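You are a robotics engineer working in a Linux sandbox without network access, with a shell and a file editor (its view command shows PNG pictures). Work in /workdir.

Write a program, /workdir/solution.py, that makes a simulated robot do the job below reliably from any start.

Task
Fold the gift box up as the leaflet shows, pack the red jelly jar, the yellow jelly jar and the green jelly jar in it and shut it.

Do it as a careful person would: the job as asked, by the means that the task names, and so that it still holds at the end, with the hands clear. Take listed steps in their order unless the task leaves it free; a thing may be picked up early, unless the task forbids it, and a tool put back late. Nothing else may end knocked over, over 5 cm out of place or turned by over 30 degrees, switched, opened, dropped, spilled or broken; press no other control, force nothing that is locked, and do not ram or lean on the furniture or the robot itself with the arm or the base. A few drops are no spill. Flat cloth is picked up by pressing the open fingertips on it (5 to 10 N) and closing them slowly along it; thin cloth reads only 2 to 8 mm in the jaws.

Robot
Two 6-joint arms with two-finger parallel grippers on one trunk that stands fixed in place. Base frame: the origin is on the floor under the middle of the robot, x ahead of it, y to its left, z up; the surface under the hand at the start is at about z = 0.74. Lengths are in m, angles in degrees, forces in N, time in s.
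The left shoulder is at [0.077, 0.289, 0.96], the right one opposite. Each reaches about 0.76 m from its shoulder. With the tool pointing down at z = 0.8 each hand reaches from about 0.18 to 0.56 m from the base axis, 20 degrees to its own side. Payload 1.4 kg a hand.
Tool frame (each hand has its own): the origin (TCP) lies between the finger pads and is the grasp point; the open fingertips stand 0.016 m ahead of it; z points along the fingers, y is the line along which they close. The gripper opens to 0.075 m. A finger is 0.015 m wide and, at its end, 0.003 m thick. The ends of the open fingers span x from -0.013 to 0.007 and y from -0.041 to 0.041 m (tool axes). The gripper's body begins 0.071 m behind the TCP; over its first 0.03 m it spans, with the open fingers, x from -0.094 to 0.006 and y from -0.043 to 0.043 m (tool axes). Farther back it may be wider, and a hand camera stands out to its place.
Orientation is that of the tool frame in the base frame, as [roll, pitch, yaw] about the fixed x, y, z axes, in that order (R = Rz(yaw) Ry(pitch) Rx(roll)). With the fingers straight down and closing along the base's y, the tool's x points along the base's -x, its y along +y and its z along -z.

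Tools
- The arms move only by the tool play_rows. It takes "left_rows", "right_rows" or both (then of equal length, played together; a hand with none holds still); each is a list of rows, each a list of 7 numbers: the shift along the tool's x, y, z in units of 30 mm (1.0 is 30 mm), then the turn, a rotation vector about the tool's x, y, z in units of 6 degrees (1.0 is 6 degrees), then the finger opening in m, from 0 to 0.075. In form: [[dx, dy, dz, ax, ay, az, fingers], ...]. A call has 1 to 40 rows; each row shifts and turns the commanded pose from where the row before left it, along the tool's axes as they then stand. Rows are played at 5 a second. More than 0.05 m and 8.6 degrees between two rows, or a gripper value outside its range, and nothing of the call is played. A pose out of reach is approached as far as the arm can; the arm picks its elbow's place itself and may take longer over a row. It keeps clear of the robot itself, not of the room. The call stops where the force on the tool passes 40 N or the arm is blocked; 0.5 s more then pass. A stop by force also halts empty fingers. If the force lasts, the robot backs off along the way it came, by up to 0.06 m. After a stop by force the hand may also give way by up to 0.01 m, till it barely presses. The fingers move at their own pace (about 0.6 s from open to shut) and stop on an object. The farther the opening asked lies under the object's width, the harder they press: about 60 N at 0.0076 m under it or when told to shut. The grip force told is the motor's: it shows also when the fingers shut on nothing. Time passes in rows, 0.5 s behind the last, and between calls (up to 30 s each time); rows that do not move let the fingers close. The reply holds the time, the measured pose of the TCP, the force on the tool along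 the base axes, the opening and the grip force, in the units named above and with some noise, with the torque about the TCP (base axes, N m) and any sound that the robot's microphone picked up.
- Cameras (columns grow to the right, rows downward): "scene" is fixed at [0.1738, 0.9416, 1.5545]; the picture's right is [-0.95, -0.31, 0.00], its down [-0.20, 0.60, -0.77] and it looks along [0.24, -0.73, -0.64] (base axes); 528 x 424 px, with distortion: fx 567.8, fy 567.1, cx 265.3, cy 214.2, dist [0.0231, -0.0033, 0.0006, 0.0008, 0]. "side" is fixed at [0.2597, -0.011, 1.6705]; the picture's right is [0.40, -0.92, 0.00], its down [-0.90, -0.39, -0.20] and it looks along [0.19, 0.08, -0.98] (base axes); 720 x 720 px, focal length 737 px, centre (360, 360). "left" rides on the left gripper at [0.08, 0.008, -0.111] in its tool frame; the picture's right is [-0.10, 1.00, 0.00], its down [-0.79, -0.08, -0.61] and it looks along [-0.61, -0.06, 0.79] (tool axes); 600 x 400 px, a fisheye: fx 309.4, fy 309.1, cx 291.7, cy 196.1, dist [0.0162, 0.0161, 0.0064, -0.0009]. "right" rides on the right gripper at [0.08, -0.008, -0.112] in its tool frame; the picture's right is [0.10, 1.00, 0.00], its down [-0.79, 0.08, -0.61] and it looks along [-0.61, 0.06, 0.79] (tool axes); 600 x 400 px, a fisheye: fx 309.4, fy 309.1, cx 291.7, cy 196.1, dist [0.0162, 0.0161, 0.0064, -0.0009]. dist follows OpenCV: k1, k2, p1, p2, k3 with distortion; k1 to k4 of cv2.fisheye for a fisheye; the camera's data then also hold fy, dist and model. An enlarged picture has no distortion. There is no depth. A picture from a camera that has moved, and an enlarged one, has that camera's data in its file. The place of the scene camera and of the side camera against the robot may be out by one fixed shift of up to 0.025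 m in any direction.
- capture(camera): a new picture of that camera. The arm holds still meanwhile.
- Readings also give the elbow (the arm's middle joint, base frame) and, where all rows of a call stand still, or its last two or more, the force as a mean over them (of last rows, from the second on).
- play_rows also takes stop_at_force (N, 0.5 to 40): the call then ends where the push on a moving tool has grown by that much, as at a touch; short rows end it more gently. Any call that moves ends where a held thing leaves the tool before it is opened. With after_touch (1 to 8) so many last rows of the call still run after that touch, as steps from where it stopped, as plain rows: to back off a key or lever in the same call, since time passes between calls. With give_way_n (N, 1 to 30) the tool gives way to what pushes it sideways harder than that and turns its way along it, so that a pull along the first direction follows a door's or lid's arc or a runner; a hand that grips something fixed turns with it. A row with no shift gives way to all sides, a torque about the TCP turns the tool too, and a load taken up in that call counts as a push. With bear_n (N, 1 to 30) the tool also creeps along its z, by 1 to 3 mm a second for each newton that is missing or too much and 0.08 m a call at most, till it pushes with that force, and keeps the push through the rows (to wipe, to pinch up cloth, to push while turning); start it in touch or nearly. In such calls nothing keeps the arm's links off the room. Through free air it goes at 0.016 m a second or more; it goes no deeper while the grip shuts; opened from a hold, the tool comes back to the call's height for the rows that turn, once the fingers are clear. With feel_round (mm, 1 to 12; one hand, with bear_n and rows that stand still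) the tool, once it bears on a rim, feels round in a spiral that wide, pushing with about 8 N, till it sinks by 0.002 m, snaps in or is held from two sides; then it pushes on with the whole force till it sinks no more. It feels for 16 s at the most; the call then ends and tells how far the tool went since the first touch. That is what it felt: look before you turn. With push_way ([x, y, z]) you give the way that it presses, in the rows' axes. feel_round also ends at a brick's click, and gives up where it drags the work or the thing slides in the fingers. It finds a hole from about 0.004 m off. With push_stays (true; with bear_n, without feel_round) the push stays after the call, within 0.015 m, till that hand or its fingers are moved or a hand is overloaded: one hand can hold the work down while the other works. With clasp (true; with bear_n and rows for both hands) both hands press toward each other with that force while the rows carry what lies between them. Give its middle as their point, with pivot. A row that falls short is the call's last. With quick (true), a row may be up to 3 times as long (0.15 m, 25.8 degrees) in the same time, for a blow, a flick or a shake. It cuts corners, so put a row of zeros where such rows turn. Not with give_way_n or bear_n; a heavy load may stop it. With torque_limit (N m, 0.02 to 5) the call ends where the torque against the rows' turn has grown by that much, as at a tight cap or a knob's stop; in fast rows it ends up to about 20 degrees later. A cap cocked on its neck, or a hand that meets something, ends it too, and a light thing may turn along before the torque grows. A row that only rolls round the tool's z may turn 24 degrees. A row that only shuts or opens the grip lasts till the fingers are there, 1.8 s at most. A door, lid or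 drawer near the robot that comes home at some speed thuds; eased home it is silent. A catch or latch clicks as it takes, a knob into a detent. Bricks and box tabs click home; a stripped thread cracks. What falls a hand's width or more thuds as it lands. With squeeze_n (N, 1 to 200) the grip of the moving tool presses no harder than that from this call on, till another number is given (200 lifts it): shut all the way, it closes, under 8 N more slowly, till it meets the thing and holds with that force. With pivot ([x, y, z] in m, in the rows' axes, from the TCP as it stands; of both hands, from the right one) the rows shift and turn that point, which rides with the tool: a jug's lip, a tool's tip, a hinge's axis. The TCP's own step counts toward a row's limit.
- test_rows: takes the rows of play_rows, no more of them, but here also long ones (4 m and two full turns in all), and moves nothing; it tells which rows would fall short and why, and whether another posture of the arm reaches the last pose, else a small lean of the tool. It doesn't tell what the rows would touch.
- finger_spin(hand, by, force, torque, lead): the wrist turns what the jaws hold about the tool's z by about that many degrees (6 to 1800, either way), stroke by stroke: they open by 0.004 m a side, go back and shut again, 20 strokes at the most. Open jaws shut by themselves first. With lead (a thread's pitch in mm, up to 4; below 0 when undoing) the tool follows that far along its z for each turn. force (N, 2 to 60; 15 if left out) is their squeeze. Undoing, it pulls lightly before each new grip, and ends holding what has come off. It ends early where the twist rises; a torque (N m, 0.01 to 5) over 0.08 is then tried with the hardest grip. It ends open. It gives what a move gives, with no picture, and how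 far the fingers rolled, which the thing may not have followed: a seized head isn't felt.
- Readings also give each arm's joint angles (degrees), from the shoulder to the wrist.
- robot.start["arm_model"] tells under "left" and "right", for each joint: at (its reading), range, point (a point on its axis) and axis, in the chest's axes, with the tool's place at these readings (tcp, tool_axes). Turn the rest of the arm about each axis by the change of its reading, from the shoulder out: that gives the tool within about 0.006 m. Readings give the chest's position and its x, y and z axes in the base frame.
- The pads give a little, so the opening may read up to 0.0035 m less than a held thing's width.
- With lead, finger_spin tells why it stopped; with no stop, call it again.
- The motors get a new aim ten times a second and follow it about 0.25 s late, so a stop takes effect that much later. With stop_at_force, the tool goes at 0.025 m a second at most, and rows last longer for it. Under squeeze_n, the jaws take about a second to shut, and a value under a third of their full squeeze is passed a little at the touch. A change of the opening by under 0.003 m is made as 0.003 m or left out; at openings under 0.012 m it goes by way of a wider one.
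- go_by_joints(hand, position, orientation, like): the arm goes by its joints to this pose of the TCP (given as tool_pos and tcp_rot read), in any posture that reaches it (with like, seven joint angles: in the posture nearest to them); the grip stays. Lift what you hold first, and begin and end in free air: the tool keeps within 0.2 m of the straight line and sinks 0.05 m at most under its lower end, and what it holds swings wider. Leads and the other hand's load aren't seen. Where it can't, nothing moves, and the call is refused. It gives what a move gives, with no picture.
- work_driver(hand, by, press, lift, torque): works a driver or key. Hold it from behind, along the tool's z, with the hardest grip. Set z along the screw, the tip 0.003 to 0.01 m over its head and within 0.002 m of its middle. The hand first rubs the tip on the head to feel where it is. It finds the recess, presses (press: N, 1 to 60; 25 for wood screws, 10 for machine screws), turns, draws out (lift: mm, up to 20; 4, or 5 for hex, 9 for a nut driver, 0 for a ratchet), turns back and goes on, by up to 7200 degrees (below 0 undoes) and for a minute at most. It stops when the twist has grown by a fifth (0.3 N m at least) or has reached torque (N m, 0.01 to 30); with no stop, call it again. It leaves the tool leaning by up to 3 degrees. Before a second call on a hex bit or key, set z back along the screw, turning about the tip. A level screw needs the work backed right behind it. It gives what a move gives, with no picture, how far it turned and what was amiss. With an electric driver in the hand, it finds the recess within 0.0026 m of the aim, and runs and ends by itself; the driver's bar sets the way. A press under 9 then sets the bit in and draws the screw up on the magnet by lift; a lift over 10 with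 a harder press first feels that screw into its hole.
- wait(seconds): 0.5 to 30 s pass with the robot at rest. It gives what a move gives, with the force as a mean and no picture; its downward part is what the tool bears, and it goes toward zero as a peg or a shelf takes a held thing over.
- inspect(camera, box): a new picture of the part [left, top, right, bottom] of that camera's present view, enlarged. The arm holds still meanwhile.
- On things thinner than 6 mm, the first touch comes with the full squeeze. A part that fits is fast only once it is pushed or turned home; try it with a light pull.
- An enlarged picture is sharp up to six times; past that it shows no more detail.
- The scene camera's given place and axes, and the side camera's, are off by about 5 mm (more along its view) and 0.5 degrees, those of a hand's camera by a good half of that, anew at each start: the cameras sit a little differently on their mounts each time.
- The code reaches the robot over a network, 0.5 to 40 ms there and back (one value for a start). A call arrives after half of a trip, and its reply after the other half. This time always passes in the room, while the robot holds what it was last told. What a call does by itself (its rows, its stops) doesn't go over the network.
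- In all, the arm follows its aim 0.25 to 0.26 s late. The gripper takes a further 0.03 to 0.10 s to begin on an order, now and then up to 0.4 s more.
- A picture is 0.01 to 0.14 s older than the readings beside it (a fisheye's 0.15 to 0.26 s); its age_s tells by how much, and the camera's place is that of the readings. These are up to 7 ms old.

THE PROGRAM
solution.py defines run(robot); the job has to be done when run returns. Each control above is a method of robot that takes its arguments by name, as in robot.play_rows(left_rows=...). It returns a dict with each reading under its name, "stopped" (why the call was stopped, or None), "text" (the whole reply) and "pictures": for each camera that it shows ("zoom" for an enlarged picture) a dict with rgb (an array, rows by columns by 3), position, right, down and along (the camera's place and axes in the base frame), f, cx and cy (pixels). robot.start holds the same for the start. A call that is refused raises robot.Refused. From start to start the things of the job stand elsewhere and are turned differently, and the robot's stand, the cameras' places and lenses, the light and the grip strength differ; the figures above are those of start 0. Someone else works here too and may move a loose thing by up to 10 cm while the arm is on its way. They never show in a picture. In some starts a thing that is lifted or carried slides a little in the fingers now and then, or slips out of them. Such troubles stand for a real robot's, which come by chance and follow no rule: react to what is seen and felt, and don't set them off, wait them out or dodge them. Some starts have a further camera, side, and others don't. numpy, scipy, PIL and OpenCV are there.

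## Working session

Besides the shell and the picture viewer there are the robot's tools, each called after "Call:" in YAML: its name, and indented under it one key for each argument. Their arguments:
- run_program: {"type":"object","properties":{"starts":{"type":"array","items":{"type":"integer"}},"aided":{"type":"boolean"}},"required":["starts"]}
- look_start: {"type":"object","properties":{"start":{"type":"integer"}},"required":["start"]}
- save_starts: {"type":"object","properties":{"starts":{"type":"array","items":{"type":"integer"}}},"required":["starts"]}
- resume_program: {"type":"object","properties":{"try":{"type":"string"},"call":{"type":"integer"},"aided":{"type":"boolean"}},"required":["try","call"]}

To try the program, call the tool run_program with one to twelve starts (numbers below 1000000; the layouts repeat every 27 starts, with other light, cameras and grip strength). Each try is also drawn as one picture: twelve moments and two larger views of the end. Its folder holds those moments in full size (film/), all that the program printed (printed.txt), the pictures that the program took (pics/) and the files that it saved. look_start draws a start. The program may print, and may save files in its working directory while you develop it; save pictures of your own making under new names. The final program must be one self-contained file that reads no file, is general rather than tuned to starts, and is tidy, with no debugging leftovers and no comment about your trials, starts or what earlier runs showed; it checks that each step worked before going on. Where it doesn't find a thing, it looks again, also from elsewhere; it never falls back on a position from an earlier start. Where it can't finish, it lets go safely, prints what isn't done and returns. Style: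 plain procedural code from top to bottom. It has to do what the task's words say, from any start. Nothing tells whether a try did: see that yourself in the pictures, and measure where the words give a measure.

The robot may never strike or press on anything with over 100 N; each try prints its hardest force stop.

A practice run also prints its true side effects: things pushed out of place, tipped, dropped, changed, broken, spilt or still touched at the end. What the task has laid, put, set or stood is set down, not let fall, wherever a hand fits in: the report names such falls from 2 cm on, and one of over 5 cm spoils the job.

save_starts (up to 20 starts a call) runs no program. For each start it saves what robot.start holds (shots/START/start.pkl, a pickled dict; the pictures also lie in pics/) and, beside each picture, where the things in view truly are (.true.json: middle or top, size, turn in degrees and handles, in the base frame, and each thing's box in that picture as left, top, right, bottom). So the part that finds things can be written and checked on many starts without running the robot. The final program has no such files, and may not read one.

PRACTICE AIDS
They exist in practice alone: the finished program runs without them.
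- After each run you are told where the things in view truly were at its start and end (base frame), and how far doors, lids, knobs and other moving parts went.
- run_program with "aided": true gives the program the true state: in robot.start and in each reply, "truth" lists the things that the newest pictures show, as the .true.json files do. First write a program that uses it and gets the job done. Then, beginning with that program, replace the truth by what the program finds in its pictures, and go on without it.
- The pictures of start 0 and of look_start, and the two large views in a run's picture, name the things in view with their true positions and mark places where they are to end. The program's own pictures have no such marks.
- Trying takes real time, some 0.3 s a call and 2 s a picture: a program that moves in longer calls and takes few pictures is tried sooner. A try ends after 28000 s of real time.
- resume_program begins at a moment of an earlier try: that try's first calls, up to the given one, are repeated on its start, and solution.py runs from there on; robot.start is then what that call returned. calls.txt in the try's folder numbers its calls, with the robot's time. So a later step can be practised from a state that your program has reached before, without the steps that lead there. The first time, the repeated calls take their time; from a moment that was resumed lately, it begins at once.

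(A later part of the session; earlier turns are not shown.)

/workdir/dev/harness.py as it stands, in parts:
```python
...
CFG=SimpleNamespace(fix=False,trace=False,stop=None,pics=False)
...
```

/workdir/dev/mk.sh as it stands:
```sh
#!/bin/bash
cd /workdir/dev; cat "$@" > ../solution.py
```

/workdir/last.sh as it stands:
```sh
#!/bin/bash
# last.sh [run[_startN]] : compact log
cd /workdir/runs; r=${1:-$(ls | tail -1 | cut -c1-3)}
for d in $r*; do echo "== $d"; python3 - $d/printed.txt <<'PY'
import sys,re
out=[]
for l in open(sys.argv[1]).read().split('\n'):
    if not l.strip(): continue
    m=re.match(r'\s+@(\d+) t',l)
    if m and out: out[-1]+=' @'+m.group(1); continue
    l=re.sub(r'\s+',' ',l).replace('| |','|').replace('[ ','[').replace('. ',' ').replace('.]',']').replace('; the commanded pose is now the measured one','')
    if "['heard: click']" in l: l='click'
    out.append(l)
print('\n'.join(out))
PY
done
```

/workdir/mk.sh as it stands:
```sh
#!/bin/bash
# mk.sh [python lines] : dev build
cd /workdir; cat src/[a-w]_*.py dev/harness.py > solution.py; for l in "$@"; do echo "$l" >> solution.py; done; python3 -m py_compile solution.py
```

Call:
run_program:
  starts: [1,5,6,7,10,11]

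```text
start 1: the program ran to its end; ended at 957 s after 505 calls; force stops 0; side effects: none; picture: runs/094_start1/film.png
truly, at the start (base frame, m): gift box middle [0.377, 0.115, 0.741], turned -95.0 degrees; red jelly jar middle [0.525, -0.103, 0.761], turned 81.0 degrees; gift box inside top [0.381, 0.115, 0.742], turned -95.0 degrees; yellow jelly jar middle [0.586, -0.174, 0.761], turned -56.0 degrees; green jelly jar middle [0.445, -0.146, 0.761], turned 115.0 degrees; gift box front wall middle [0.298, 0.122, 0.741], turned to -0.0 degrees (shut 90.0, open 0.0); gift box right inner wall middle [0.363, -0.066, 0.741], turned to -0.0 degrees (shut 90.0, open 0.0); gift box left front ear middle [0.308, 0.232, 0.741], turned to -0.0 degrees (shut 90.0, open 0.0); gift box right wall top middle [0.365, -0.035, 0.741], turned to -0.0 degrees (shut 90.0, open 0.0); gift box left outer wall middle [0.387, 0.235, 0.741], turned to -0.0 degrees (shut 90.0, open 0.0); gift box left wall top middle [0.389, 0.266, 0.741], turned to -0.0 degrees (shut 90.0, open 0.0); gift box right outer wall middle [0.368, -0.004, 0.741], turned to -0.0 degrees (shut 90.0, open 0.0); gift box right front ear middle [0.29, 0.011, 0.741], turned to -0.0 degrees (shut 90.0, open 0.0); gift box back wall middle [0.457, 0.109, 0.741], turned to -0.0 degrees (shut 90.0, open 0.0); gift box left inner wall middle [0.391, 0.297, 0.741], turned to -0.0 degrees (shut 90.0, open 0.0); gift box left back ear middle [0.464, 0.22, 0.741], turned to 0.0 degrees (shut 90.0, open 0.0)
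truly, at the end (base frame, m): gift box middle [0.437, 0.046, 0.741], turned -88.0 degrees; red jelly jar middle [0.593, -0.115, 0.761], turned 48.0 degrees; gift box inside top [0.441, 0.046, 0.742], turned -88.0 degrees; yellow jelly jar middle [0.586, -0.174, 0.761], turned -56.0 degrees; green jelly jar middle [0.517, -0.182, 0.761], turned 108.0 degrees; gift box left lid wing middle [0.489, 0.151, 0.85], turned to 1.1 degrees (shut 90.0, open 0.0); gift box left wall top middle [0.435, 0.134, 0.799], turned to 91.9 degrees (shut 90.0, open 0.0); gift box left front ear middle [0.406, 0.133, 0.768], turned to 89.5 degrees (shut 90.0, open 0.0); gift box left outer wall middle [0.434, 0.137, 0.77], turned to 89.5 degrees (shut 90.0, open 0.0); gift box left inner wall middle [0.435, 0.131, 0.771], turned to 87.4 degrees (shut 90.0, open 0.0); gift box left back ear middle [0.464, 0.135, 0.769], turned to 89.4 degrees (shut 90.0, open 0.0); gift box right inner wall middle [0.442, -0.092, 0.788], turned to 44.0 degrees (shut 90.0, open 0.0); gift box right wall top middle [0.442, -0.102, 0.759], turned to 51.4 degrees (shut 90.0, open 0.0); gift box tuck flap middle [0.492, 0.047, 0.924], turned to 13.0 degrees (shut 90.0, open 0.0); gift box right lid wing middle [0.491, -0.056, 0.85], turned to 13.7 degrees (shut 90.0, open 0.0); gift box front wall middle [0.387, 0.044, 0.77], turned to 90.8 degrees (shut 90.0, open 0.0)
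truly, parts that move: gift box front wall turns from 90 (shut) to 0 (open) degrees: -0 at the start, -0 to 146 on the way, 90.8 at the end; gift box right inner wall turns from 90 (shut) to 0 (open) degrees: -0 at the start, -0 to 88.1 on the way, 44 at the end; gift box left front ear turns from 90 (shut) to 0 (open) degrees: -0 at the start, -18.7 to 166.3 on the way, 89.5 at the end; gift box right wall top turns from 90 (shut) to 0 (open) degrees: -0 at the start, -0 to 100.7 on the way, 51.4 at the end; gift box left outer wall turns from 90 (shut) to 0 (open) degrees: -0 at the start, -0.1 to 90.3 on the way, 89.5 at the end; gift box left wall top turns from 90 (shut) to 0 (open) degrees: -0 at the start, -0 to 100.1 on the way, 91.9 at the end; gift box right outer wall turns from 90 (shut) to 0 (open) degrees: -0 at the start, -1.3 to 90 on the way, 16.1 at the end; gift box right front ear turns from 90 (shut) to 0 (open) degrees: -0 at the start, -18.7 to 157.9 on the way, 83.9 at the end
Not done: the right side wall is not locked.

start 5: the program ran to its end; ended at 1092 s after 586 calls; force stops 0; side effects: none; picture: runs/094_start5/film.png
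truly, at the start (base frame, m): gift box middle [0.433, 0.043, 0.741], turned -86.0 degrees; red jelly jar middle [0.265, -0.132, 0.761], turned -5.0 degrees; gift box inside top [0.437, 0.044, 0.742], turned -86.0 degrees; yellow jelly jar middle [0.517, -0.223, 0.761], turned -99.0 degrees; green jelly jar middle [0.581, -0.099, 0.761], turned 67.0 degrees; gift box left front ear middle [0.347, 0.148, 0.741], turned to -0.0 degrees (shut 90.0, open 0.0); gift box front wall middle [0.353, 0.038, 0.741], turned to -0.0 degrees (shut 90.0, open 0.0); gift box left outer wall middle [0.424, 0.163, 0.741], turned to -0.0 degrees (shut 90.0, open 0.0); gift box left wall top middle [0.422, 0.194, 0.741], turned to 0.1 degrees (shut 90.0, open 0.0); gift box right front ear middle [0.362, -0.073, 0.741], turned to -0.0 degrees (shut 90.0, open 0.0); gift box left inner wall middle [0.42, 0.225, 0.741], turned to 0.1 degrees (shut 90.0, open 0.0); gift box right inner wall middle [0.445, -0.138, 0.741], turned to -0.0 degrees (shut 90.0, open 0.0); gift box right wall top middle [0.443, -0.108, 0.741], turned to -0.0 degrees (shut 90.0, open 0.0); gift box left back ear middle [0.503, 0.159, 0.741], turned to 0.0 degrees (shut 90.0, open 0.0); gift box back wall middle [0.512, 0.049, 0.741], turned to -0.0 degrees (shut 90.0, open 0.0); gift box right outer wall middle [0.441, -0.076, 0.741], turned to 0.0 degrees (shut 90.0, open 0.0)
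truly, at the end (base frame, m): gift box middle [0.398, 0.038, 0.741], turned -89.0 degrees; red jelly jar middle [0.396, 0.085, 0.763], turned 17.0 degrees; gift box inside top [0.402, 0.038, 0.742], turned -89.0 degrees; yellow jelly jar middle [0.581, -0.179, 0.761], turned -94.0 degrees; green jelly jar middle [0.595, -0.113, 0.761], turned 65.0 degrees; gift box left lid wing middle [0.465, 0.143, 0.847], turned to 1.2 degrees (shut 90.0, open 0.0); gift box left wall top middle [0.396, 0.127, 0.799], turned to 95.1 degrees (shut 90.0, open 0.0); gift box left front ear middle [0.368, 0.126, 0.768], turned to 89.5 degrees (shut 90.0, open 0.0); gift box left outer wall middle [0.396, 0.129, 0.77], turned to 89.6 degrees (shut 90.0, open 0.0); gift box left inner wall middle [0.396, 0.124, 0.77], turned to 84.1 degrees (shut 90.0, open 0.0); gift box left back ear middle [0.425, 0.127, 0.769], turned to 89.4 degrees (shut 90.0, open 0.0); gift box right lid wing middle [0.467, -0.064, 0.848], turned to 10.6 degrees (shut 90.0, open 0.0); gift box right wall top middle [0.401, -0.051, 0.799], turned to 90.2 degrees (shut 90.0, open 0.0); gift box right outer wall middle [0.401, -0.053, 0.77], turned to 89.5 degrees (shut 90.0, open 0.0); gift box tuck flap middle [0.488, 0.04, 0.918], turned to 15.8 degrees (shut 90.0, open 0.0); gift box right inner wall middle [0.4, -0.048, 0.771], turned to 89.0 degrees (shut 90.0, open 0.0)
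truly, parts that move: gift box left front ear turns from 90 (shut) to 0 (open) degrees: -0 at the start, -22.7 to 166.1 on the way, 89.5 at the end; gift box front wall turns from 90 (shut) to 0 (open) degrees: -0 at the start, -0 to 147.4 on the way, 90.2 at the end; gift box left outer wall turns from 90 (shut) to 0 (open) degrees: -0 at the start, -0 to 89.8 on the way, 89.6 at the end; gift box left wall top turns from 90 (shut) to 0 (open) degrees: 0.1 at the start, 0 to 99.7 on the way, 95.1 at the end; gift box right front ear turns from 90 (shut) to 0 (open) degrees: -0 at the start, -22.7 to 166.2 on the way, 89.4 at the end; gift box left inner wall turns from 90 (shut) to 0 (open) degrees: 0.1 at the start, 0 to 99.1 on the way, 84.1 at the end; gift box right inner wall turns from 90 (shut) to 0 (open) degrees: -0 at the start, -0 to 108.1 on the way, 89 at the end; gift box right wall top turns from 90 (shut) to 0 (open) degrees: -0 at the start, -0 to 100.5 on the way, 90.2 at the end
Trying again, as the right hand missed the yellow jar.
Not done: the yellow jar is not packed.

start 6: the program ran to its end; ended at 948 s after 511 calls; force stops 4, the hardest at 47 N; side effects: none; picture: runs/094_start6/film.png
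truly, at the start (base frame, m): gift box middle [0.412, 0.061, 0.741], turned -83.0 degrees; red jelly jar middle [0.427, -0.188, 0.761], turned 118.0 degrees; gift box inside top [0.416, 0.061, 0.742], turned -83.0 degrees; yellow jelly jar middle [0.366, -0.116, 0.761], turned 71.0 degrees; green jelly jar middle [0.601, -0.216, 0.761], turned -92.0 degrees; gift box front wall middle [0.333, 0.05, 0.741], turned to -0.0 degrees (shut 90.0, open 0.0); gift box left front ear middle [0.32, 0.16, 0.741], turned to -0.0 degrees (shut 90.0, open 0.0); gift box right inner wall middle [0.436, -0.12, 0.741], turned to -0.0 degrees (shut 90.0, open 0.0); gift box left outer wall middle [0.397, 0.179, 0.741], turned to 0.0 degrees (shut 90.0, open 0.0); gift box right wall top middle [0.432, -0.09, 0.741], turned to -0.0 degrees (shut 90.0, open 0.0); gift box left wall top middle [0.393, 0.211, 0.741], turned to -0.0 degrees (shut 90.0, open 0.0); gift box right front ear middle [0.349, -0.059, 0.741], turned to -0.0 degrees (shut 90.0, open 0.0); gift box right outer wall middle [0.428, -0.058, 0.741], turned to 0.0 degrees (shut 90.0, open 0.0); gift box left inner wall middle [0.389, 0.241, 0.741], turned to -0.0 degrees (shut 90.0, open 0.0); gift box back wall middle [0.492, 0.071, 0.741], turned to 0.0 degrees (shut 90.0, open 0.0); gift box left back ear middle [0.476, 0.18, 0.741], turned to -0.0 degrees (shut 90.0, open 0.0)
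truly, at the end (base frame, m): gift box middle [0.454, 0.053, 0.741], turned -101.0 degrees; red jelly jar middle [0.511, -0.185, 0.761], turned 115.0 degrees; gift box inside top [0.458, 0.052, 0.742], turned -101.0 degrees; yellow jelly jar middle [0.587, -0.118, 0.761], turned 44.0 degrees; green jelly jar middle [0.572, -0.182, 0.761], turned -88.0 degrees; gift box left front ear middle [0.442, 0.146, 0.769], turned to 89.4 degrees (shut 90.0, open 0.0); gift box left wall top middle [0.471, 0.14, 0.8], turned to 77.3 degrees (shut 90.0, open 0.0); gift box left lid wing middle [0.525, 0.145, 0.85], turned to 1.1 degrees (shut 90.0, open 0.0); cross bar middle [0.458, 0.639, 0.748], turned 0.0 degrees; gift box left outer wall middle [0.472, 0.142, 0.77], turned to 89.6 degrees (shut 90.0, open 0.0); gift box left inner wall middle [0.471, 0.137, 0.772], turned to 101.8 degrees (shut 90.0, open 0.0); gift box right inner wall middle [0.427, -0.081, 0.804], turned to -6.2 degrees (shut 90.0, open 0.0); gift box right wall top middle [0.427, -0.085, 0.773], turned to 71.8 degrees (shut 90.0, open 0.0); gift box left back ear middle [0.501, 0.134, 0.769], turned to 89.4 degrees (shut 90.0, open 0.0); gift box front wall middle [0.403, 0.063, 0.77], turned to 87.7 degrees (shut 90.0, open 0.0); gift box tuck flap middle [0.498, 0.044, 0.924], turned to 12.9 degrees (shut 90.0, open 0.0)
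truly, parts that move: gift box front wall turns from 90 (shut) to 0 (open) degrees: -0 at the start, -0 to 146.3 on the way, 87.7 at the end; gift box left front ear turns from 90 (shut) to 0 (open) degrees: -0 at the start, -19.5 to 166.4 on the way, 89.4 at the end; gift box right inner wall turns from 90 (shut) to 0 (open) degrees: -0 at the start, -47.4 to 90.2 on the way, -6.2 at the end; gift box left outer wall turns from 90 (shut) to 0 (open) degrees: 0 at the start, -0.2 to 90.2 on the way, 89.6 at the end; gift box right wall top turns from 90 (shut) to 0 (open) degrees: -0 at the start, -0 to 164.3 on the way, 71.8 at the end; gift box left wall top turns from 90 (shut) to 0 (open) degrees: -0 at the start, -0 to 100 on the way, 77.3 at the end; gift box right front ear turns from 90 (shut) to 0 (open) degrees: -0 at the start, -19.5 to 164.5 on the way, 86.3 at the end; gift box right outer wall turns from 90 (shut) to 0 (open) degrees: 0 at the start, -1.9 to 90.4 on the way, 30.8 at the end
Trying again, as a move was cut short (stopped in row 2 (right hand): the force on the tool passed its limit at 47 N (the readings are from after the stop); the commanded pose is now the measured one).
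Trying again, as a move was cut short (stopped in row 5 (right hand): the force on the tool passed its limit at 44 N (the readings are from after the stop); the commanded pose is now the measured one).
Trying again, as a move was cut short (stopped in row 7 (right hand): the force on the tool passed its limit at 42 N (the readings are from after the stop); the commanded pose is now the measured one).
Trying again, as a move was cut short (stopped in row 2 (right hand): the force on the tool passed its limit at 44 N (the readings are from after the stop); the commanded pose is now the measured one).
Not done: the right side wall is not locked.

start 7: the program ran to its end; ended at 975 s after 513 calls; force stops 1, the hardest at 40 N; side effects: none; picture: runs/094_start7/film.png
truly, at the start (base frame, m): gift box middle [0.503, 0.073, 0.741], turned 0.0 degrees; red jelly jar middle [0.437, -0.158, 0.761], turned -177.0 degrees; gift box inside top [0.503, 0.077, 0.742], turned 0.0 degrees; yellow jelly jar middle [0.372, -0.193, 0.761], turned -75.0 degrees; green jelly jar middle [0.565, -0.156, 0.761], turned 11.0 degrees; gift box left inner wall middle [0.321, 0.073, 0.741], turned to -0.0 degrees (shut 90.0, open 0.0); gift box left wall top middle [0.352, 0.073, 0.741], turned to -0.0 degrees (shut 90.0, open 0.0); gift box left outer wall middle [0.383, 0.073, 0.741], turned to 0.0 degrees (shut 90.0, open 0.0); gift box left back ear middle [0.393, 0.151, 0.741], turned to -0.0 degrees (shut 90.0, open 0.0); gift box left front ear middle [0.392, -0.005, 0.741], turned to -0.0 degrees (shut 90.0, open 0.0); gift box left lid wing middle [0.4, 0.233, 0.741], turned to -0.0 degrees (shut 90.0, open 0.0); gift box front wall middle [0.503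, -0.007, 0.741], turned to -0.0 degrees (shut 90.0, open 0.0); gift box back wall middle [0.503, 0.153, 0.741], turned to 0.0 degrees (shut 90.0, open 0.0); gift box lid middle [0.504, 0.232, 0.741], turned to -0.0 degrees (shut 90.0, open 0.0); gift box tuck flap middle [0.504, 0.307, 0.741], turned to 0.0 degrees (shut 90.0, open 0.0); gift box right front ear middle [0.614, -0.006, 0.741], turned to -0.0 degrees (shut 90.0, open 0.0)
truly, at the end (base frame, m): gift box middle [0.431, 0.043, 0.741], turned -90.0 degrees; red jelly jar middle [0.517, -0.189, 0.761], turned 176.0 degrees; gift box inside top [0.435, 0.042, 0.742], turned -90.0 degrees; yellow jelly jar middle [0.595, -0.119, 0.761], turned -91.0 degrees; green jelly jar middle [0.583, -0.189, 0.761], turned 7.0 degrees; gift box left lid wing middle [0.484, 0.146, 0.85], turned to 1.1 degrees (shut 90.0, open 0.0); gift box left wall top middle [0.431, 0.131, 0.799], turned to 91.2 degrees (shut 90.0, open 0.0); gift box left front ear middle [0.403, 0.131, 0.768], turned to 89.5 degrees (shut 90.0, open 0.0); gift box left outer wall middle [0.431, 0.134, 0.77], turned to 89.5 degrees (shut 90.0, open 0.0); gift box left inner wall middle [0.431, 0.128, 0.771], turned to 88.1 degrees (shut 90.0, open 0.0); gift box left back ear middle [0.46, 0.131, 0.769], turned to 89.4 degrees (shut 90.0, open 0.0); gift box right inner wall middle [0.43, -0.098, 0.783], turned to 1.3 degrees (shut 90.0, open 0.0); cross bar middle [0.408, 0.689, 0.748], turned 0.0 degrees; gift box right wall top middle [0.43, -0.105, 0.753], turned to 93.5 degrees (shut 90.0, open 0.0); gift box tuck flap middle [0.479, 0.042, 0.924], turned to 15.6 degrees (shut 90.0, open 0.0); gift box right lid wing middle [0.48, -0.062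, 0.85], turned to 7.7 degrees (shut 90.0, open 0.0)
truly, parts that move: gift box left inner wall turns from 90 (shut) to 0 (open) degrees: -0 at the start, -0.1 to 105.4 on the way, 88.1 at the end; gift box left wall top turns from 90 (shut) to 0 (open) degrees: -0 at the start, -0 to 98.4 on the way, 91.2 at the end; gift box left outer wall turns from 90 (shut) to 0 (open) degrees: 0 at the start, 0 to 90 on the way, 89.5 at the end; gift box left back ear turns from 90 (shut) to 0 (open) degrees: -0 at the start, -11 to 172 on the way, 89.4 at the end; gift box left front ear turns from 90 (shut) to 0 (open) degrees: -0 at the start, -17 to 167.7 on the way, 89.5 at the end; gift box left lid wing turns from 90 (shut) to 0 (open) degrees: -0 at the start, -0 to 4.9 on the way, 1.1 at the end; gift box front wall turns from 90 (shut) to 0 (open) degrees: -0 at the start, -0 to 145.5 on the way, 90.9 at the end; gift box back wall turns from 90 (shut) to 0 (open) degrees: 0 at the start, -0.4 to 146 on the way, 89.1 at the end
Trying again, as a move was cut short (stopped in row 1 (left hand): the force on the tool passed its limit at 40 N (the readings are from after the stop); the commanded pose is now the measured one).
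Not done: the right side wall is not locked.

start 10: the program ran to its end; ended at 1048 s after 535 calls; force stops 4, the hardest at 44 N; side effects: none; picture: runs/094_start10/film.png
truly, at the start (base frame, m): gift box middle [0.501, 0.097, 0.741], turned -130.0 degrees; red jelly jar middle [0.408, -0.158, 0.761], turned -5.0 degrees; gift box inside top [0.504, 0.094, 0.742], turned -130.0 degrees; yellow jelly jar middle [0.517, -0.159, 0.761], turned -148.0 degrees; green jelly jar middle [0.659, -0.159, 0.761], turned -140.0 degrees; gift box right front ear middle [0.369, 0.062, 0.741], turned to -0.0 degrees (shut 90.0, open 0.0); gift box front wall middle [0.44, 0.148, 0.741], turned to -0.0 degrees (shut 90.0, open 0.0); gift box right outer wall middle [0.423, 0.005, 0.741], turned to 0.0 degrees (shut 90.0, open 0.0); gift box right wall top middle [0.403, -0.019, 0.741], turned to -0.0 degrees (shut 90.0, open 0.0); gift box right inner wall middle [0.383, -0.043, 0.741], turned to -0.0 degrees (shut 90.0, open 0.0); gift box left front ear middle [0.512, 0.232, 0.741], turned to -0.0 degrees (shut 90.0, open 0.0); gift box right back ear middle [0.489, -0.039, 0.741], turned to -0.0 degrees (shut 90.0, open 0.0); gift box back wall middle [0.562, 0.045, 0.741], turned to 0.0 degrees (shut 90.0, open 0.0); gift box left outer wall middle [0.578, 0.188, 0.741], turned to 0.0 degrees (shut 90.0, open 0.0); gift box left wall top middle [0.598, 0.212, 0.741], turned to -0.0 degrees (shut 90.0, open 0.0); gift box left inner wall middle [0.618, 0.236, 0.741], turned to -0.0 degrees (shut 90.0, open 0.0)
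truly, at the end (base frame, m): gift box middle [0.454, 0.067, 0.741], turned -94.0 degrees; red jelly jar middle [0.592, -0.115, 0.761], turned -22.0 degrees; gift box inside top [0.458, 0.067, 0.742], turned -94.0 degrees; yellow jelly jar middle [0.514, -0.184, 0.761], turned -151.0 degrees; green jelly jar middle [0.579, -0.18, 0.761], turned -170.0 degrees; gift box left lid wing middle [0.508, 0.168, 0.85], turned to 1.0 degrees (shut 90.0, open 0.0); gift box left wall top middle [0.46, 0.155, 0.8], turned to 78.6 degrees (shut 90.0, open 0.0); gift box left front ear middle [0.43, 0.157, 0.769], turned to 89.5 degrees (shut 90.0, open 0.0); gift box left outer wall middle [0.46, 0.158, 0.77], turned to 89.6 degrees (shut 90.0, open 0.0); gift box left inner wall middle [0.459, 0.153, 0.772], turned to 100.6 degrees (shut 90.0, open 0.0); gift box left back ear middle [0.489, 0.153, 0.769], turned to 89.4 degrees (shut 90.0, open 0.0); gift box tuck flap middle [0.488, 0.065, 0.922], turned to 14.6 degrees (shut 90.0, open 0.0); gift box right inner wall middle [0.445, -0.068, 0.805], turned to -6.7 degrees (shut 90.0, open 0.0); gift box front wall middle [0.403, 0.07, 0.77], turned to 89.2 degrees (shut 90.0, open 0.0); gift box right wall top middle [0.445, -0.072, 0.775], turned to 71.4 degrees (shut 90.0, open 0.0); gift box lid middle [0.502, 0.064, 0.849], turned to 8.0 degrees (shut 90.0, open 0.0)
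truly, parts that move: gift box right front ear turns from 90 (shut) to 0 (open) degrees: -0 at the start, -22.4 to 157.9 on the way, 84 at the end; gift box front wall turns from 90 (shut) to 0 (open) degrees: -0 at the start, -0 to 147.3 on the way, 89.2 at the end; gift box right outer wall turns from 90 (shut) to 0 (open) degrees: 0 at the start, -2 to 90.4 on the way, 30.9 at the end; gift box right wall top turns from 90 (shut) to 0 (open) degrees: -0 at the start, -0 to 164.1 on the way, 71.4 at the end; gift box right inner wall turns from 90 (shut) to 0 (open) degrees: -0 at the start, -49 to 89 on the way, -6.7 at the end; gift box left front ear turns from 90 (shut) to 0 (open) degrees: -0 at the start, -22.4 to 167.7 on the way, 89.5 at the end; gift box right back ear turns from 90 (shut) to 0 (open) degrees: -0 at the start, -8.9 to 166.1 on the way, 86.2 at the end; gift box back wall turns from 90 (shut) to 0 (open) degrees: 0 at the start, -0.4 to 145 on the way, 87.8 at the end
Trying again, as a move was cut short (stopped in row 2 (right hand): the force on the tool passed its limit at 41 N (the readings are from after the stop); the commanded pose is now the measured one).
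Trying again, as a move was cut short (stopped in row 5 (right hand): the force on the tool passed its limit at 44 N (the readings are from after the stop); the commanded pose is now the measured one).
Trying again, as a move was cut short (stopped in row 8 (right hand): the force on the tool passed its limit at 41 N (the readings are from after the stop); the commanded pose is now the measured one).
Trying again, as a move was cut short (stopped in row 7 (right hand): the force on the tool passed its limit at 42 N (the readings are from after the stop); the commanded pose is now the measured one).
Not done: the right side wall is not locked.

start 11: the program ran to its end; ended at 1156 s after 621 calls; force stops 0; side effects: none; picture: runs/094_start11/film.png
truly, at the start (base frame, m): gift box middle [0.465, 0.181, 0.741], turned 164.0 degrees; red jelly jar middle [0.523, -0.084, 0.761], turned -83.0 degrees; gift box inside top [0.464, 0.177, 0.742], turned 164.0 degrees; yellow jelly jar middle [0.508, -0.155, 0.761], turned 30.0 degrees; green jelly jar middle [0.6, -0.156, 0.761], turned -72.0 degrees; gift box right outer wall middle [0.35, 0.214, 0.741], turned to 0.0 degrees (shut 90.0, open 0.0); gift box right wall top middle [0.319, 0.222, 0.741], turned to -0.0 degrees (shut 90.0, open 0.0); gift box right inner wall middle [0.29, 0.231, 0.741], turned to -0.0 degrees (shut 90.0, open 0.0); gift box right back ear middle [0.337, 0.136, 0.741], turned to -0.0 degrees (shut 90.0, open 0.0); gift box right front ear middle [0.38, 0.287, 0.741], turned to -0.0 degrees (shut 90.0, open 0.0); gift box back wall middle [0.443, 0.104, 0.741], turned to 0.0 degrees (shut 90.0, open 0.0); gift box right lid wing middle [0.321, 0.056, 0.741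], turned to -0.0 degrees (shut 90.0, open 0.0); gift box front wall middle [0.487, 0.258, 0.741], turned to -0.0 degrees (shut 90.0, open 0.0); gift box lid middle [0.421, 0.028, 0.741], turned to -0.0 degrees (shut 90.0, open 0.0); gift box left back ear middle [0.55, 0.075, 0.741], turned to -0.0 degrees (shut 90.0, open 0.0); gift box left outer wall middle [0.58, 0.148, 0.741], turned to 0.0 degrees (shut 90.0, open 0.0)
truly, at the end (base frame, m): gift box middle [0.407, 0.041, 0.741], turned -88.0 degrees; red jelly jar middle [0.405, 0.089, 0.763], turned -62.0 degrees; gift box inside top [0.411, 0.041, 0.742], turned -88.0 degrees; yellow jelly jar middle [0.403, 0.043, 0.763], turned 87.0 degrees; green jelly jar middle [0.404, -0.005, 0.763], turned 5.0 degrees; gift box left wall top middle [0.405, 0.13, 0.799], turned to 88.2 degrees (shut 90.0, open 0.0); gift box left front ear middle [0.376, 0.129, 0.769], turned to 89.4 degrees (shut 90.0, open 0.0); gift box left outer wall middle [0.405, 0.132, 0.77], turned to 89.5 degrees (shut 90.0, open 0.0); gift box left inner wall middle [0.405, 0.127, 0.771], turned to 91.0 degrees (shut 90.0, open 0.0); gift box left lid wing middle [0.405, 0.12, 0.776], turned to 98.6 degrees (shut 90.0, open 0.0); gift box left back ear middle [0.433, 0.13, 0.768], turned to 89.5 degrees (shut 90.0, open 0.0); gift box right wall top middle [0.41, -0.048, 0.799], turned to 88.5 degrees (shut 90.0, open 0.0); gift box right front ear middle [0.381, -0.048, 0.769], turned to 89.4 degrees (shut 90.0, open 0.0); gift box lid middle [0.407, 0.041, 0.797], turned to 91.1 degrees (shut 90.0, open 0.0); gift box front wall middle [0.356, 0.04, 0.77], turned to 89.1 degrees (shut 90.0, open 0.0); gift box tuck flap middle [0.358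, 0.04, 0.769], turned to 88.5 degrees (shut 90.0, open 0.0)
truly, parts that move: gift box right outer wall turns from 90 (shut) to 0 (open) degrees: 0 at the start, -0.7 to 89.8 on the way, 89.5 at the end; gift box right wall top turns from 90 (shut) to 0 (open) degrees: -0 at the start, -0 to 100.6 on the way, 88.5 at the end; gift box right inner wall turns from 90 (shut) to 0 (open) degrees: -0 at the start, -0 to 107.9 on the way, 90.8 at the end; gift box right back ear turns from 90 (shut) to 0 (open) degrees: -0 at the start, -8.5 to 167.7 on the way, 89.5 at the end; gift box right front ear turns from 90 (shut) to 0 (open) degrees: -0 at the start, -19 to 154.5 on the way, 89.4 at the end; gift box back wall turns from 90 (shut) to 0 (open) degrees: 0 at the start, -0.2 to 144.7 on the way, 91.3 at the end; gift box right lid wing turns from 90 (shut) to 0 (open) degrees: -0 at the start, -0 to 172 on the way, 98.9 at the end; gift box front wall turns from 90 (shut) to 0 (open) degrees: -0 at the start, -0 to 146.1 on the way, 89.1 at the end
The box is folded, packed and shut.
```

```bash
cd /workdir && cat dev/harness.py && cat src/x_dev.py && ls runs/094_start1 && cat runs/094_start1/calls.txt | sed -n 330,505p | cut -c1-150
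```

```text
# ================================================================ dev harness
import pickle, os, glob, time, sys, traceback
np.set_printoptions(precision=3,suppress=True,linewidth=170)
CFG=SimpleNamespace(fix=False,trace=False,stop=None,pics=False)
class Wrapped:
    def __init__(s,r,n): s.r=r; s.n=n; s.start=r.start; s.Refused=r.Refused; s.truth=[]
    def __getattr__(s,k):
        f=getattr(s.r,k)
        def g(**kw):
            s.n+=1; out=f(**kw); s.last=out
            if k in('capture','inspect'):
                if 'truth' in out: truth_update(out)
            elif k!='test_rows':
                extra=[l for l in out['text'].split('\n') if not any(l.startswith(k) for k in ('left_','right_','clock','chest','left joints','right joints','stops so far'))]
                if extra: print('   !',s.n,caller(),str(extra)[:260])
            return out
        return g
def caller():
    return '/'.join('%s:%d'%(f.name,f.lineno) for f in traceback.extract_stack() if f.name in globals() and f.name not in('caller','run','until','play','_play','send','staged','move','grip'))[-60:]
NAMES={'front wall':'front','back wall':'back','lid':'lid','tuck flap':'tuck'}
for a,b in (('right','+'),('left','-')):
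    NAMES.update({a+' front ear':'front ear'+b,a+' back ear':'back ear'+b,a+' lid wing':'wing'+b,a+' outer wall':'outer'+b,a+' wall top':'top'+b,a+' inner wall':'inner'+b})
def things(r):
    t=r['truth']
    if isinstance(t,dict): t=t['things']
    return {x['name'].replace('gift box ',''):x for x in t}
def truth_update(r):
    t=things(r); V=S.true
    for k,v in t.items():
        if 'now' in v: V.angle[NAMES[k]]=v['now']; V.when[NAMES[k]]=S.robot.n if hasattr(S,'robot') else 0
        if 'jar' in k:
            c=k.split()[0]; p=np.array(v['centre']); V.jars[c]=p; V.jar_tilt[c]=v.get('tilt')
    if 'gift box' in t:
        b=t['gift box']; c=np.array(b['centre'][:2]); fresh={NAMES[k] for k in t if k in NAMES}
        def chain(n): return [] if PANELS[n][0]=='base' else [PANELS[n][0]]+chain(PANELS[n][0])
        parts=[k for k in t if k in NAMES and 'pivot' in t[k]]
        free=sorted({a for k in parts for a in chain(NAMES[k])}-fresh)
        def f(x):
            Fm=panel_frames({**V.angle,**dict(zip(free,x[3:]))}); out=[x[:2]-c,[(x[2]-b['yaw'])*0.001],(x[3:]-[V.angle[n] for n in free])*2e-5]
            for k in parts:
                n=NAMES[k]; R,tt=Fm[n]; Q=turn(UP,x[2]); p=Q@(R@[*PANELS[n][1],0]+tt)/1000+[*x[:2],TABLE]; ax=Q@R@[*PANELS[n][2],0]; d=p-t[k]['pivot']
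                out.append(d-ax*(d@ax))
            return np.concatenate(out)
        x=least_squares(f,[*c,b['yaw'],*[V.angle[n] for n in free]],x_scale=[.001,.001,1]+[1]*len(free)).x; V.centre=x[:2]; V.yaw=x[2]; V.tilt=b.get('tilt')
        for n,a in zip(free,x[3:]):
            if abs(a-V.angle[n])>2: V.angle[n]=a
            V.when[n]=S.robot.n if hasattr(S,'robot') else 0
def mine(p):
    o,m,a=S.gauge; return np.r_[m+turn(UP,a)[:2,:2]@(p[:2]-o),p[2:]]
def short(k): return k.replace(' ear','E').replace('front','fr').replace('back','bk')
def show(tag):
    V=S.true; old=V.shown; ch={k:v for k,v in V.angle.items() if abs(v-old.get(k,0))>1.9}; old.update(ch)
    return '%s %s | c %s %.1f%s'%(tag,' '.join('%s=%.0f'%(short(k),v) for k,v in ch.items()),np.round(mine(V.centre)*1000),wrap(V.yaw+S.gauge[2]),' TILT %s'%V.tilt if V.tilt else '')
def pack_view(v): return {**{k:x for k,x in v.items() if k not in('rgb','light','warm','pale','card','jar','free')},'mask':cv2.imencode('.png',np.uint8(v['free']))[1],'png':cv2.imencode('.png',v['rgb'])[1]}
def record(kind,**d):
    S.records=getattr(S,'records',0)+1; V=S.true
    if S.aided and hasattr(S,'gauge'):
        d['true']=dict(centre=mine(V.centre),yaw=V.yaw+S.gauge[2],angle=dict(V.angle),jars={c:mine(p) for c,p in V.jars.items()},jar_tilt=dict(V.jar_tilt),age={k:S.robot.n-n for k,n in V.when.items()})
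    pickle.dump(d,open('rec_%03d_%s.pkl'%(S.records,kind),'wb'))
_locate=locate
def locate(views,shift,swing,folds):
    prior=dict(centre=S.centre.copy(),yaw=S.yaw,angle=dict(S.angle)); t0=time.time()
    share=_locate(views,shift,swing,folds); t0=time.time()-t0
    who=[f.name for f in traceback.extract_stack() if f.name in globals() and f.name not in('look','locate')][-1]
    record('box',views=[pack_view(v) for v in views],prior=prior,args=(shift,swing,folds),who=who)
    if S.aided and hasattr(S,'gauge'):
        V=S.true; e=(S.centre-mine(V.centre))*1000; ey=wrap(S.yaw-V.yaw-S.gauge[2]); ea={k:S.angle[k]-v for k,v in V.angle.items() if abs(S.angle[k]-v)>3 and S.robot.n-V.when.get(k,-9)<5}
        print('#%d'%S.records,show(who),'|',' '.join('%s=%.0f'%(short(k),S.angle[k]) for k in folds if S.robot.n-V.when.get(k,-9)>=5),'| err %s %.1f'%(np.round(e,1),ey),' '.join('%s%+.0f'%(short(k),v) for k,v in ea.items()),'sh %.2f'%share,'%.0fs'%t0 if t0>2 else '')
        if CFG.fix:
            if np.linalg.norm(e)>5 or abs(ey)>2.5: S.centre=mine(V.centre); S.yaw=wrap(V.yaw+S.gauge[2]); print('    FIXED POSE')
            for k,v in V.angle.items():
                if abs(S.angle[k]-v)>7: S.angle[k]=v
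    else: print('#%d'%S.records,who,' '.join('%s=%.0f'%(short(k),S.angle[k]) for k in folds),np.round(S.centre*1000),'%.1f sh %.2f'%(S.yaw,share))
    return share
_look=look
def look(*a,**k):
    _look(*a,**k); mark()
    if CFG.stop and CFG.stop(): raise SystemExit
_spot=spot_jar
def spot_jar(view,colour,around,half):
    p=_spot(view,colour,around,half)
    record('jar',views=[pack_view(view)],args=(colour,around,half))
    if S.aided:
        q=mine(S.true.jars[colour]) if colour in S.true.jars else None
        e=None if p is None or q is None else np.round((p-q)[:2]*1000,1)
        if p is None or q is None or np.linalg.norm(e)>(4 if half<0.1 else 8) or S.true.jar_tilt.get(colour): print('#%d'%S.records,'jar',colour,half,'seen',p,'true',q,'err',e,S.true.jar_tilt.get(colour))
    elif p is None: print('#%d'%S.records,'jar',colour,half,'none')
    return p
_play=play
def play(paths,**k):
    _play(paths,**k)
    if CFG.trace and S.aided:
        cam=CFG.trace if isinstance(CFG.trace,str) else 'scene'; c=S.fixed[cam]; (u,v),z=project(c,on_box(0,0,50)); h=0.24*c['f']/z; H,W=c['size']
        r=S.robot.inspect(camera=cam,box=[int(np.clip(a,0,m)) for a,m in ((u-h,W),(v-h,H),(u+h,W),(v+h,H))])
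        tag=caller().split('/')[-2:]; 
        if CFG.pics: save(tag[-1].replace(':','_'),r['pictures']['zoom']['rgb'])
        print('     ',show('/'.join(tag)),' '.join('%s F%s o%.1f'%(h[0],np.round(force(h)),opening(h)*1000) for h in paths))
def save(name,rgb):
    S.shot=getattr(S,'shot',0)+1; cv2.imwrite('v%02d_%s.jpg'%(S.shot,name),rgb[...,::-1])
def fingerprint(r): return '%.1f_'%r['clock']+'_'.join('%.1f'%(v*1000) for h in HANDS for v in r[h+'_tool_pos'])
def mark():
    S.reading=S.robot.wait(seconds=0.5)
    d={k:v for k,v in vars(S).items() if k not in('robot','shot')}
    d['n']=S.robot.n; d['reading']={k:v for k,v in S.reading.items() if k not in('pictures','truth')}
    key='%s_%d'%(os.path.basename(os.getcwd()),S.robot.n)
    pickle.dump(d,open('/workdir/state/%s.pkl'%key,'wb'))
    open('/workdir/state/index.txt','a').write('%s %s %s\n'%(key,fingerprint(S.reading),S.robot.n))
    print('      @%d t%.0f'%(S.robot.n,S.reading['clock']))
STAGES=['get_bearings','lay_out','raise_walls','close_sides','pack','shut']
def begin(robot):
    if robot.start.get('clock',0)>0.5:
        me=np.array([float(v) for v in fingerprint(robot.start).split('_')])
        rows=[l.split() for l in open('/workdir/state/index.txt')][::-1]
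        key,fp,n=min(rows,key=lambda r:np.abs(np.array([float(v) for v in r[1].split('_')])-me).sum())
        vars(S).update(pickle.load(open('/workdir/state/%s.pkl'%key,'rb'))); S.robot=Wrapped(robot,S.n); S.reading=robot.start; [vars(a).setdefault('sure',True) for a in S.arm.values()]
        print('resumed',key,fp,fingerprint(robot.start)); S.aided=S.aided and 'truth' in robot.start; return
    S.stage=0; S.aided='truth' in robot.start
    S.true=SimpleNamespace(angle=dict.fromkeys(PANELS,0.0),jars={},jar_tilt={},shown={},when={})
    if S.aided: truth_update(robot.start)
    S.fixed={k:{**{a:b for a,b in c.items() if a!='rgb'},'size':c['rgb'].shape[:2]} for k,c in robot.start['pictures'].items() if k not in HANDS}
    wake(Wrapped(robot,0))
_align=align_camera
def align_camera(view,shift,swing):
    out=_align(view,shift,swing)
    if 'q' in view:
        S.cal=getattr(S,'cal',0)+1; S.shares=getattr(S,'shares',[])+[round(out[2],2)]
        pickle.dump(dict(views=[pack_view(view)],prior=dict(centre=S.centre,yaw=S.yaw,angle=dict(S.angle)),args=(shift,swing),arm=S.arm),open('cal_%03d.pkl'%S.cal,'wb'))
    return out
_calibrate=calibrate
def calibrate(hand):
    S.shares=[]; ok=_calibrate(hand); a=S.arm[hand]
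    print(hand,ok,np.round(np.degrees(a.offset),1),np.round(a.shift*1000),np.round(a.mount[:3]*1000),getattr(a,'count',0),'%.2f'%getattr(a,'misfit',0),np.sort(S.shares)[:4]); return ok
_fit_arm=fit_arm
def fit_arm(arm,touches=()):
    def errs(): return np.round([((forward(arm,q+arm.offset)[0]+arm.shift+forward(arm,q+arm.offset)[1]@pt)[2]-z)*1000 for q,pt,z in touches],1)
    e0=errs(); arm.misfit=_fit_arm(arm,touches); arm.count=len(arm.sightings)
    if touches: print('touch',e0,'->',errs(),'%.2f'%arm.misfit)
    return arm.misfit
_land=land
def land(hand,place,R,point=TIP):
    p=_land(hand,place,R,point); e=(p[2]-place[2])*1000
    if abs(e)>2.8: print('land',hand,'%.1f'%e)
    return p
def run(robot):
    t0=time.time(); begin(robot)
    try:
        while S.stage<len(STAGES):
            globals()[STAGES[S.stage]]()
            if S.stage==0:
                if S.aided: S.gauge=(S.true.centre.copy(),S.centre.copy(),wrap(S.yaw-S.true.yaw)); print('gauge',np.round((S.centre-S.true.centre)*1000,1),'%.2f'%S.gauge[2])
            S.stage+=1; mark()
            if CFG.stop and CFG.stop(): return
        print('DONE')
    except Trouble as trouble:
        print('NOT DONE:',trouble,[f.name for f in traceback.extract_tb(sys.exc_info()[2])][-5:])
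    except SystemExit: return
    come_clear()
    if S.aided: print(' '.join('%s=%.0f'%(short(k),v) for k,v in S.true.angle.items() if k!='base'))
    print('cpu %.0f real %.0f'%(time.process_time(),time.time()-t0)); print(' '*2100)
def after(name): return lambda: name in [f.name for f in traceback.extract_stack()]
import pickle, os, glob, time
np.set_printoptions(precision=3,suppress=True,linewidth=170)
calls.txt
film
film.png
pics
printed.txt
solution.py
330 594.1 s play_rows
331 594.1 s capture
332 594.2 s capture
333 596.8 s play_rows
334 602.0 s play_rows
335 603.4 s play_rows
336 605.5 s play_rows
337 606.6 s play_rows
338 609.4 s play_rows
339 615.0 s play_rows
340 616.2 s play_rows
341 620.4 s play_rows
342 622.4 s play_rows
343 623.9 s play_rows
344 627.1 s play_rows
345 628.4 s play_rows
346 632.2 s play_rows
347 633.8 s play_rows
348 635.3 s play_rows
349 636.9 s play_rows
350 637.8 s play_rows
351 639.2 s play_rows
352 642.5 s play_rows
353 642.6 s capture
354 642.7 s capture
355 645.3 s play_rows
356 650.7 s play_rows
357 652.1 s play_rows
358 654.2 s play_rows
359 655.4 s play_rows
360 658.0 s play_rows
361 661.9 s play_rows
362 665.3 s play_rows
363 667.4 s play_rows
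364 669.0 s play_rows
365 669.9 s play_rows
366 671.3 s play_rows
367 674.6 s play_rows
368 674.7 s capture
369 674.8 s capture
370 677.4 s play_rows
371 681.6 s play_rows
372 683.0 s play_rows
373 685.1 s play_rows
374 686.3 s play_rows
375 689.2 s play_rows
376 690.0 s play_rows
377 692.3 s play_rows
378 694.7 s play_rows
379 696.0 s play_rows
380 697.0 s play_rows
381 700.2 s play_rows
382 707.4 s play_rows
383 709.8 s play_rows
384 711.1 s play_rows
385 713.3 s play_rows
386 714.4 s play_rows
387 716.0 s play_rows
388 717.3 s play_rows
389 720.7 s play_rows
390 722.2 s play_rows
391 723.2 s play_rows
392 724.5 s play_rows
393 727.7 s play_rows
394 727.7 s capture
395 727.8 s capture
396 730.4 s play_rows
397 734.6 s play_rows
398 736.0 s play_rows
399 738.1 s play_rows
400 739.3 s play_rows
401 741.8 s play_rows
402 742.6 s play_rows
403 745.2 s play_rows
404 747.5 s play_rows
405 748.9 s play_rows
406 749.8 s play_rows
407 752.8 s play_rows
408 760.0 s play_rows
409 762.4 s play_rows
410 763.7 s play_rows
411 766.6 s play_rows
412 768.1 s play_rows
413 769.6 s play_rows
414 771.1 s play_rows
415 772.5 s play_rows
416 775.8 s play_rows
417 777.4 s play_rows
418 778.3 s play_rows
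419 779.7 s play_rows
420 782.9 s play_rows
421 782.9 s capture
422 783.0 s capture
423 785.6 s play_rows
424 790.9 s play_rows
425 792.2 s play_rows
426 794.4 s play_rows
427 795.5 s play_rows
428 798.1 s play_rows
429 798.8 s play_rows
430 801.4 s play_rows
431 803.8 s play_rows
432 805.1 s play_rows
433 806.1 s play_rows
434 809.0 s play_rows
435 816.3 s play_rows
436 819.0 s play_rows
437 820.4 s play_rows
438 822.7 s play_rows
439 824.8 s play_rows
440 826.1 s play_rows
441 827.7 s play_rows
442 829.0 s play_rows
443 832.4 s play_rows
444 833.9 s play_rows
445 834.9 s play_rows
446 836.2 s play_rows
447 839.4 s play_rows
448 839.5 s capture
449 839.5 s capture
450 842.1 s play_rows
451 847.3 s play_rows
452 848.7 s play_rows
453 850.8 s play_rows
454 852.0 s play_rows
455 854.7 s play_rows
456 855.5 s play_rows
457 858.0 s play_rows
458 860.4 s play_rows
459 861.7 s play_rows
460 862.7 s play_rows
461 865.6 s play_rows
462 872.9 s play_rows
463 875.8 s play_rows
464 877.1 s play_rows
465 879.5 s play_rows
466 881.0 s play_rows
467 882.4 s play_rows
468 884.0 s play_rows
469 885.3 s play_rows
470 888.8 s play_rows
471 890.3 s play_rows
472 891.3 s play_rows
473 892.6 s play_rows
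474 895.8 s play_rows
475 895.8 s capture
476 895.9 s capture
477 898.5 s play_rows
478 903.7 s play_rows
479 905.0 s play_rows
480 907.2 s play_rows
481 908.3 s play_rows
482 911.1 s play_rows
483 911.9 s play_rows
484 914.4 s play_rows
485 916.8 s play_rows
486 918.1 s play_rows
487 919.1 s play_rows
488 922.1 s play_rows
489 929.3 s play_rows
490 932.5 s play_rows
491 933.8 s play_rows
492 936.2 s play_rows
493 937.7 s play_rows
494 939.1 s play_rows
495 940.6 s play_rows
496 942.0 s play_rows
497 945.3 s play_rows
498 946.9 s play_rows
499 947.8 s play_rows
500 949.2 s play_rows
501 952.4 s play_rows
502 952.4 s capture
503 952.5 s capture
504 955.1 s play_rows
505 957.4 s play_rows
```

View /workdir/runs/094_start1/film.png

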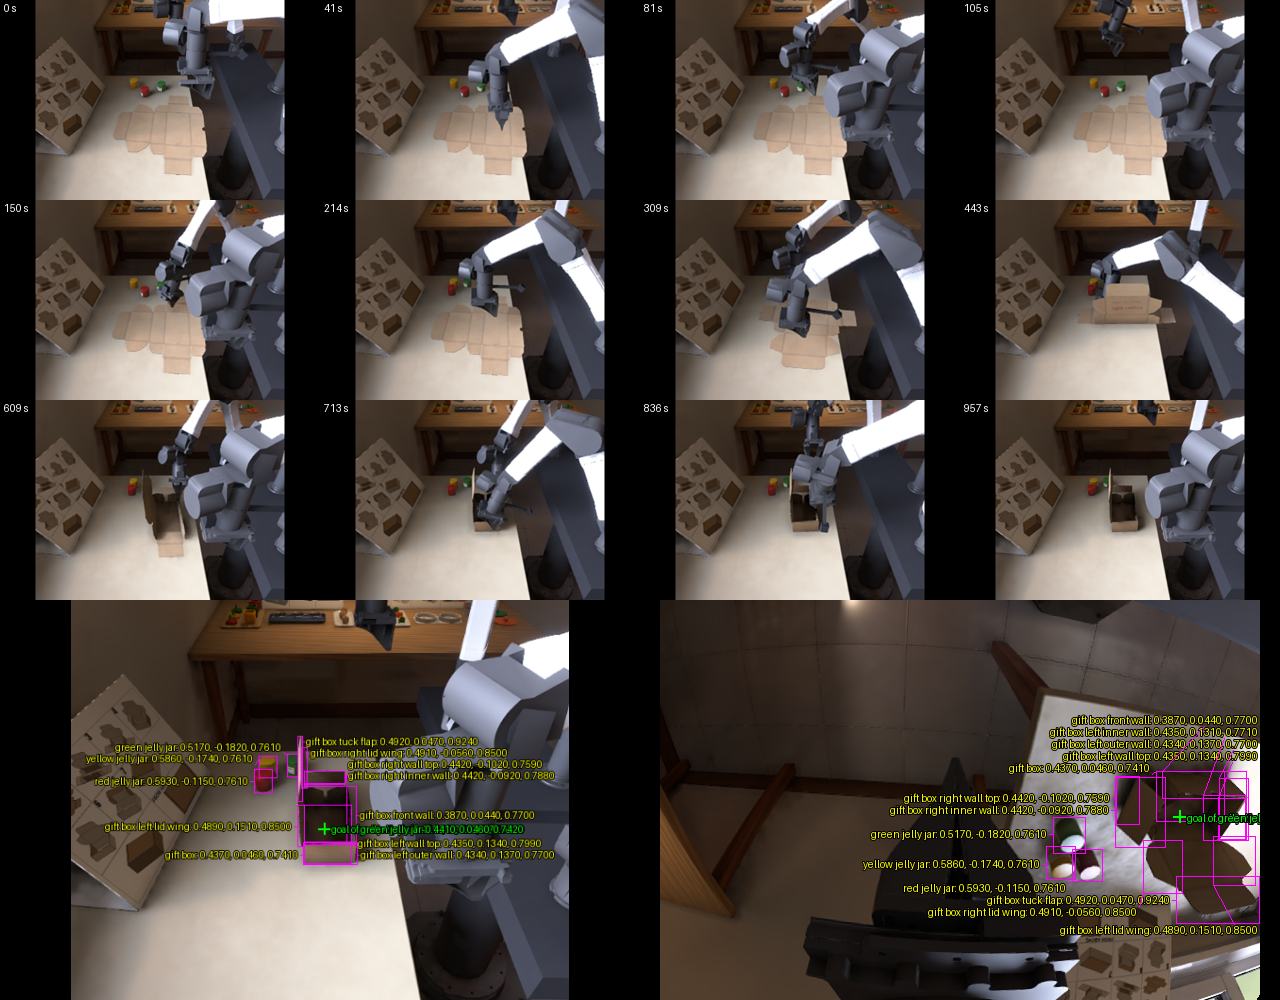

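```bash
cd /workdir && cat > /tmp/x.py <<'EOF'
_roll=roll_side
def roll_side(hand):
    CFG.trace=(hand=='right'); 
    try: _roll(hand)
    finally: CFG.trace=False
    if hand=='right': raise SystemExit
EOF
./mk.sh "$(cat /tmp/x.py)" && tail -12 solution.py && cat brief.sh
```

```text
        print('NOT DONE:',trouble,[f.name for f in traceback.extract_tb(sys.exc_info()[2])][-5:])
    except SystemExit: return
    come_clear()
    if S.aided: print(' '.join('%s=%.0f'%(short(k),v) for k,v in S.true.angle.items() if k!='base'))
    print('cpu %.0f real %.0f'%(time.process_time(),time.time()-t0)); print(' '*2100)
def after(name): return lambda: name in [f.name for f in traceback.extract_stack()]
_roll=roll_side
def roll_side(hand):
    CFG.trace=(hand=='right'); 
    try: _roll(hand)
    finally: CFG.trace=False
    if hand=='right': raise SystemExit
#!/bin/bash
# brief.sh [run] : only the noteworthy lines
cd /workdir; ./last.sh $1 | python3 -c "
import sys,re
for l in sys.stdin:
    l=l.rstrip()
    if l=='click': continue
    m=re.match(r'#(\d+) (\w+) (.*?)\| ?c \[(.*?)\] (\S+).*?err \[(.*?)\] (\S+)(.*)sh (\S+)(.*)',l)
    if m:
        e=max(abs(float(v)) for v in m[6].split()); bad=[x for x in m[8].split() if abs(int(re.search(r'[+-]\d+$',x)[0]))>6 and not re.match('(top|inner|..E)',x)]
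        print(m[2],m[3].strip(),'[%s %.0f]'%(m[4].strip(),float(m[5])),*(['ERR',m[6],m[7]] if e>3 or abs(float(m[7]))>1 else []),*bad,*(['sh'+m[9]] if float(m[9])<0.88 else []),*m[10].split()[-1:],end='; ')
    else: print('\n'+l[:230])
" | cat -s | grep -v '^$'
```

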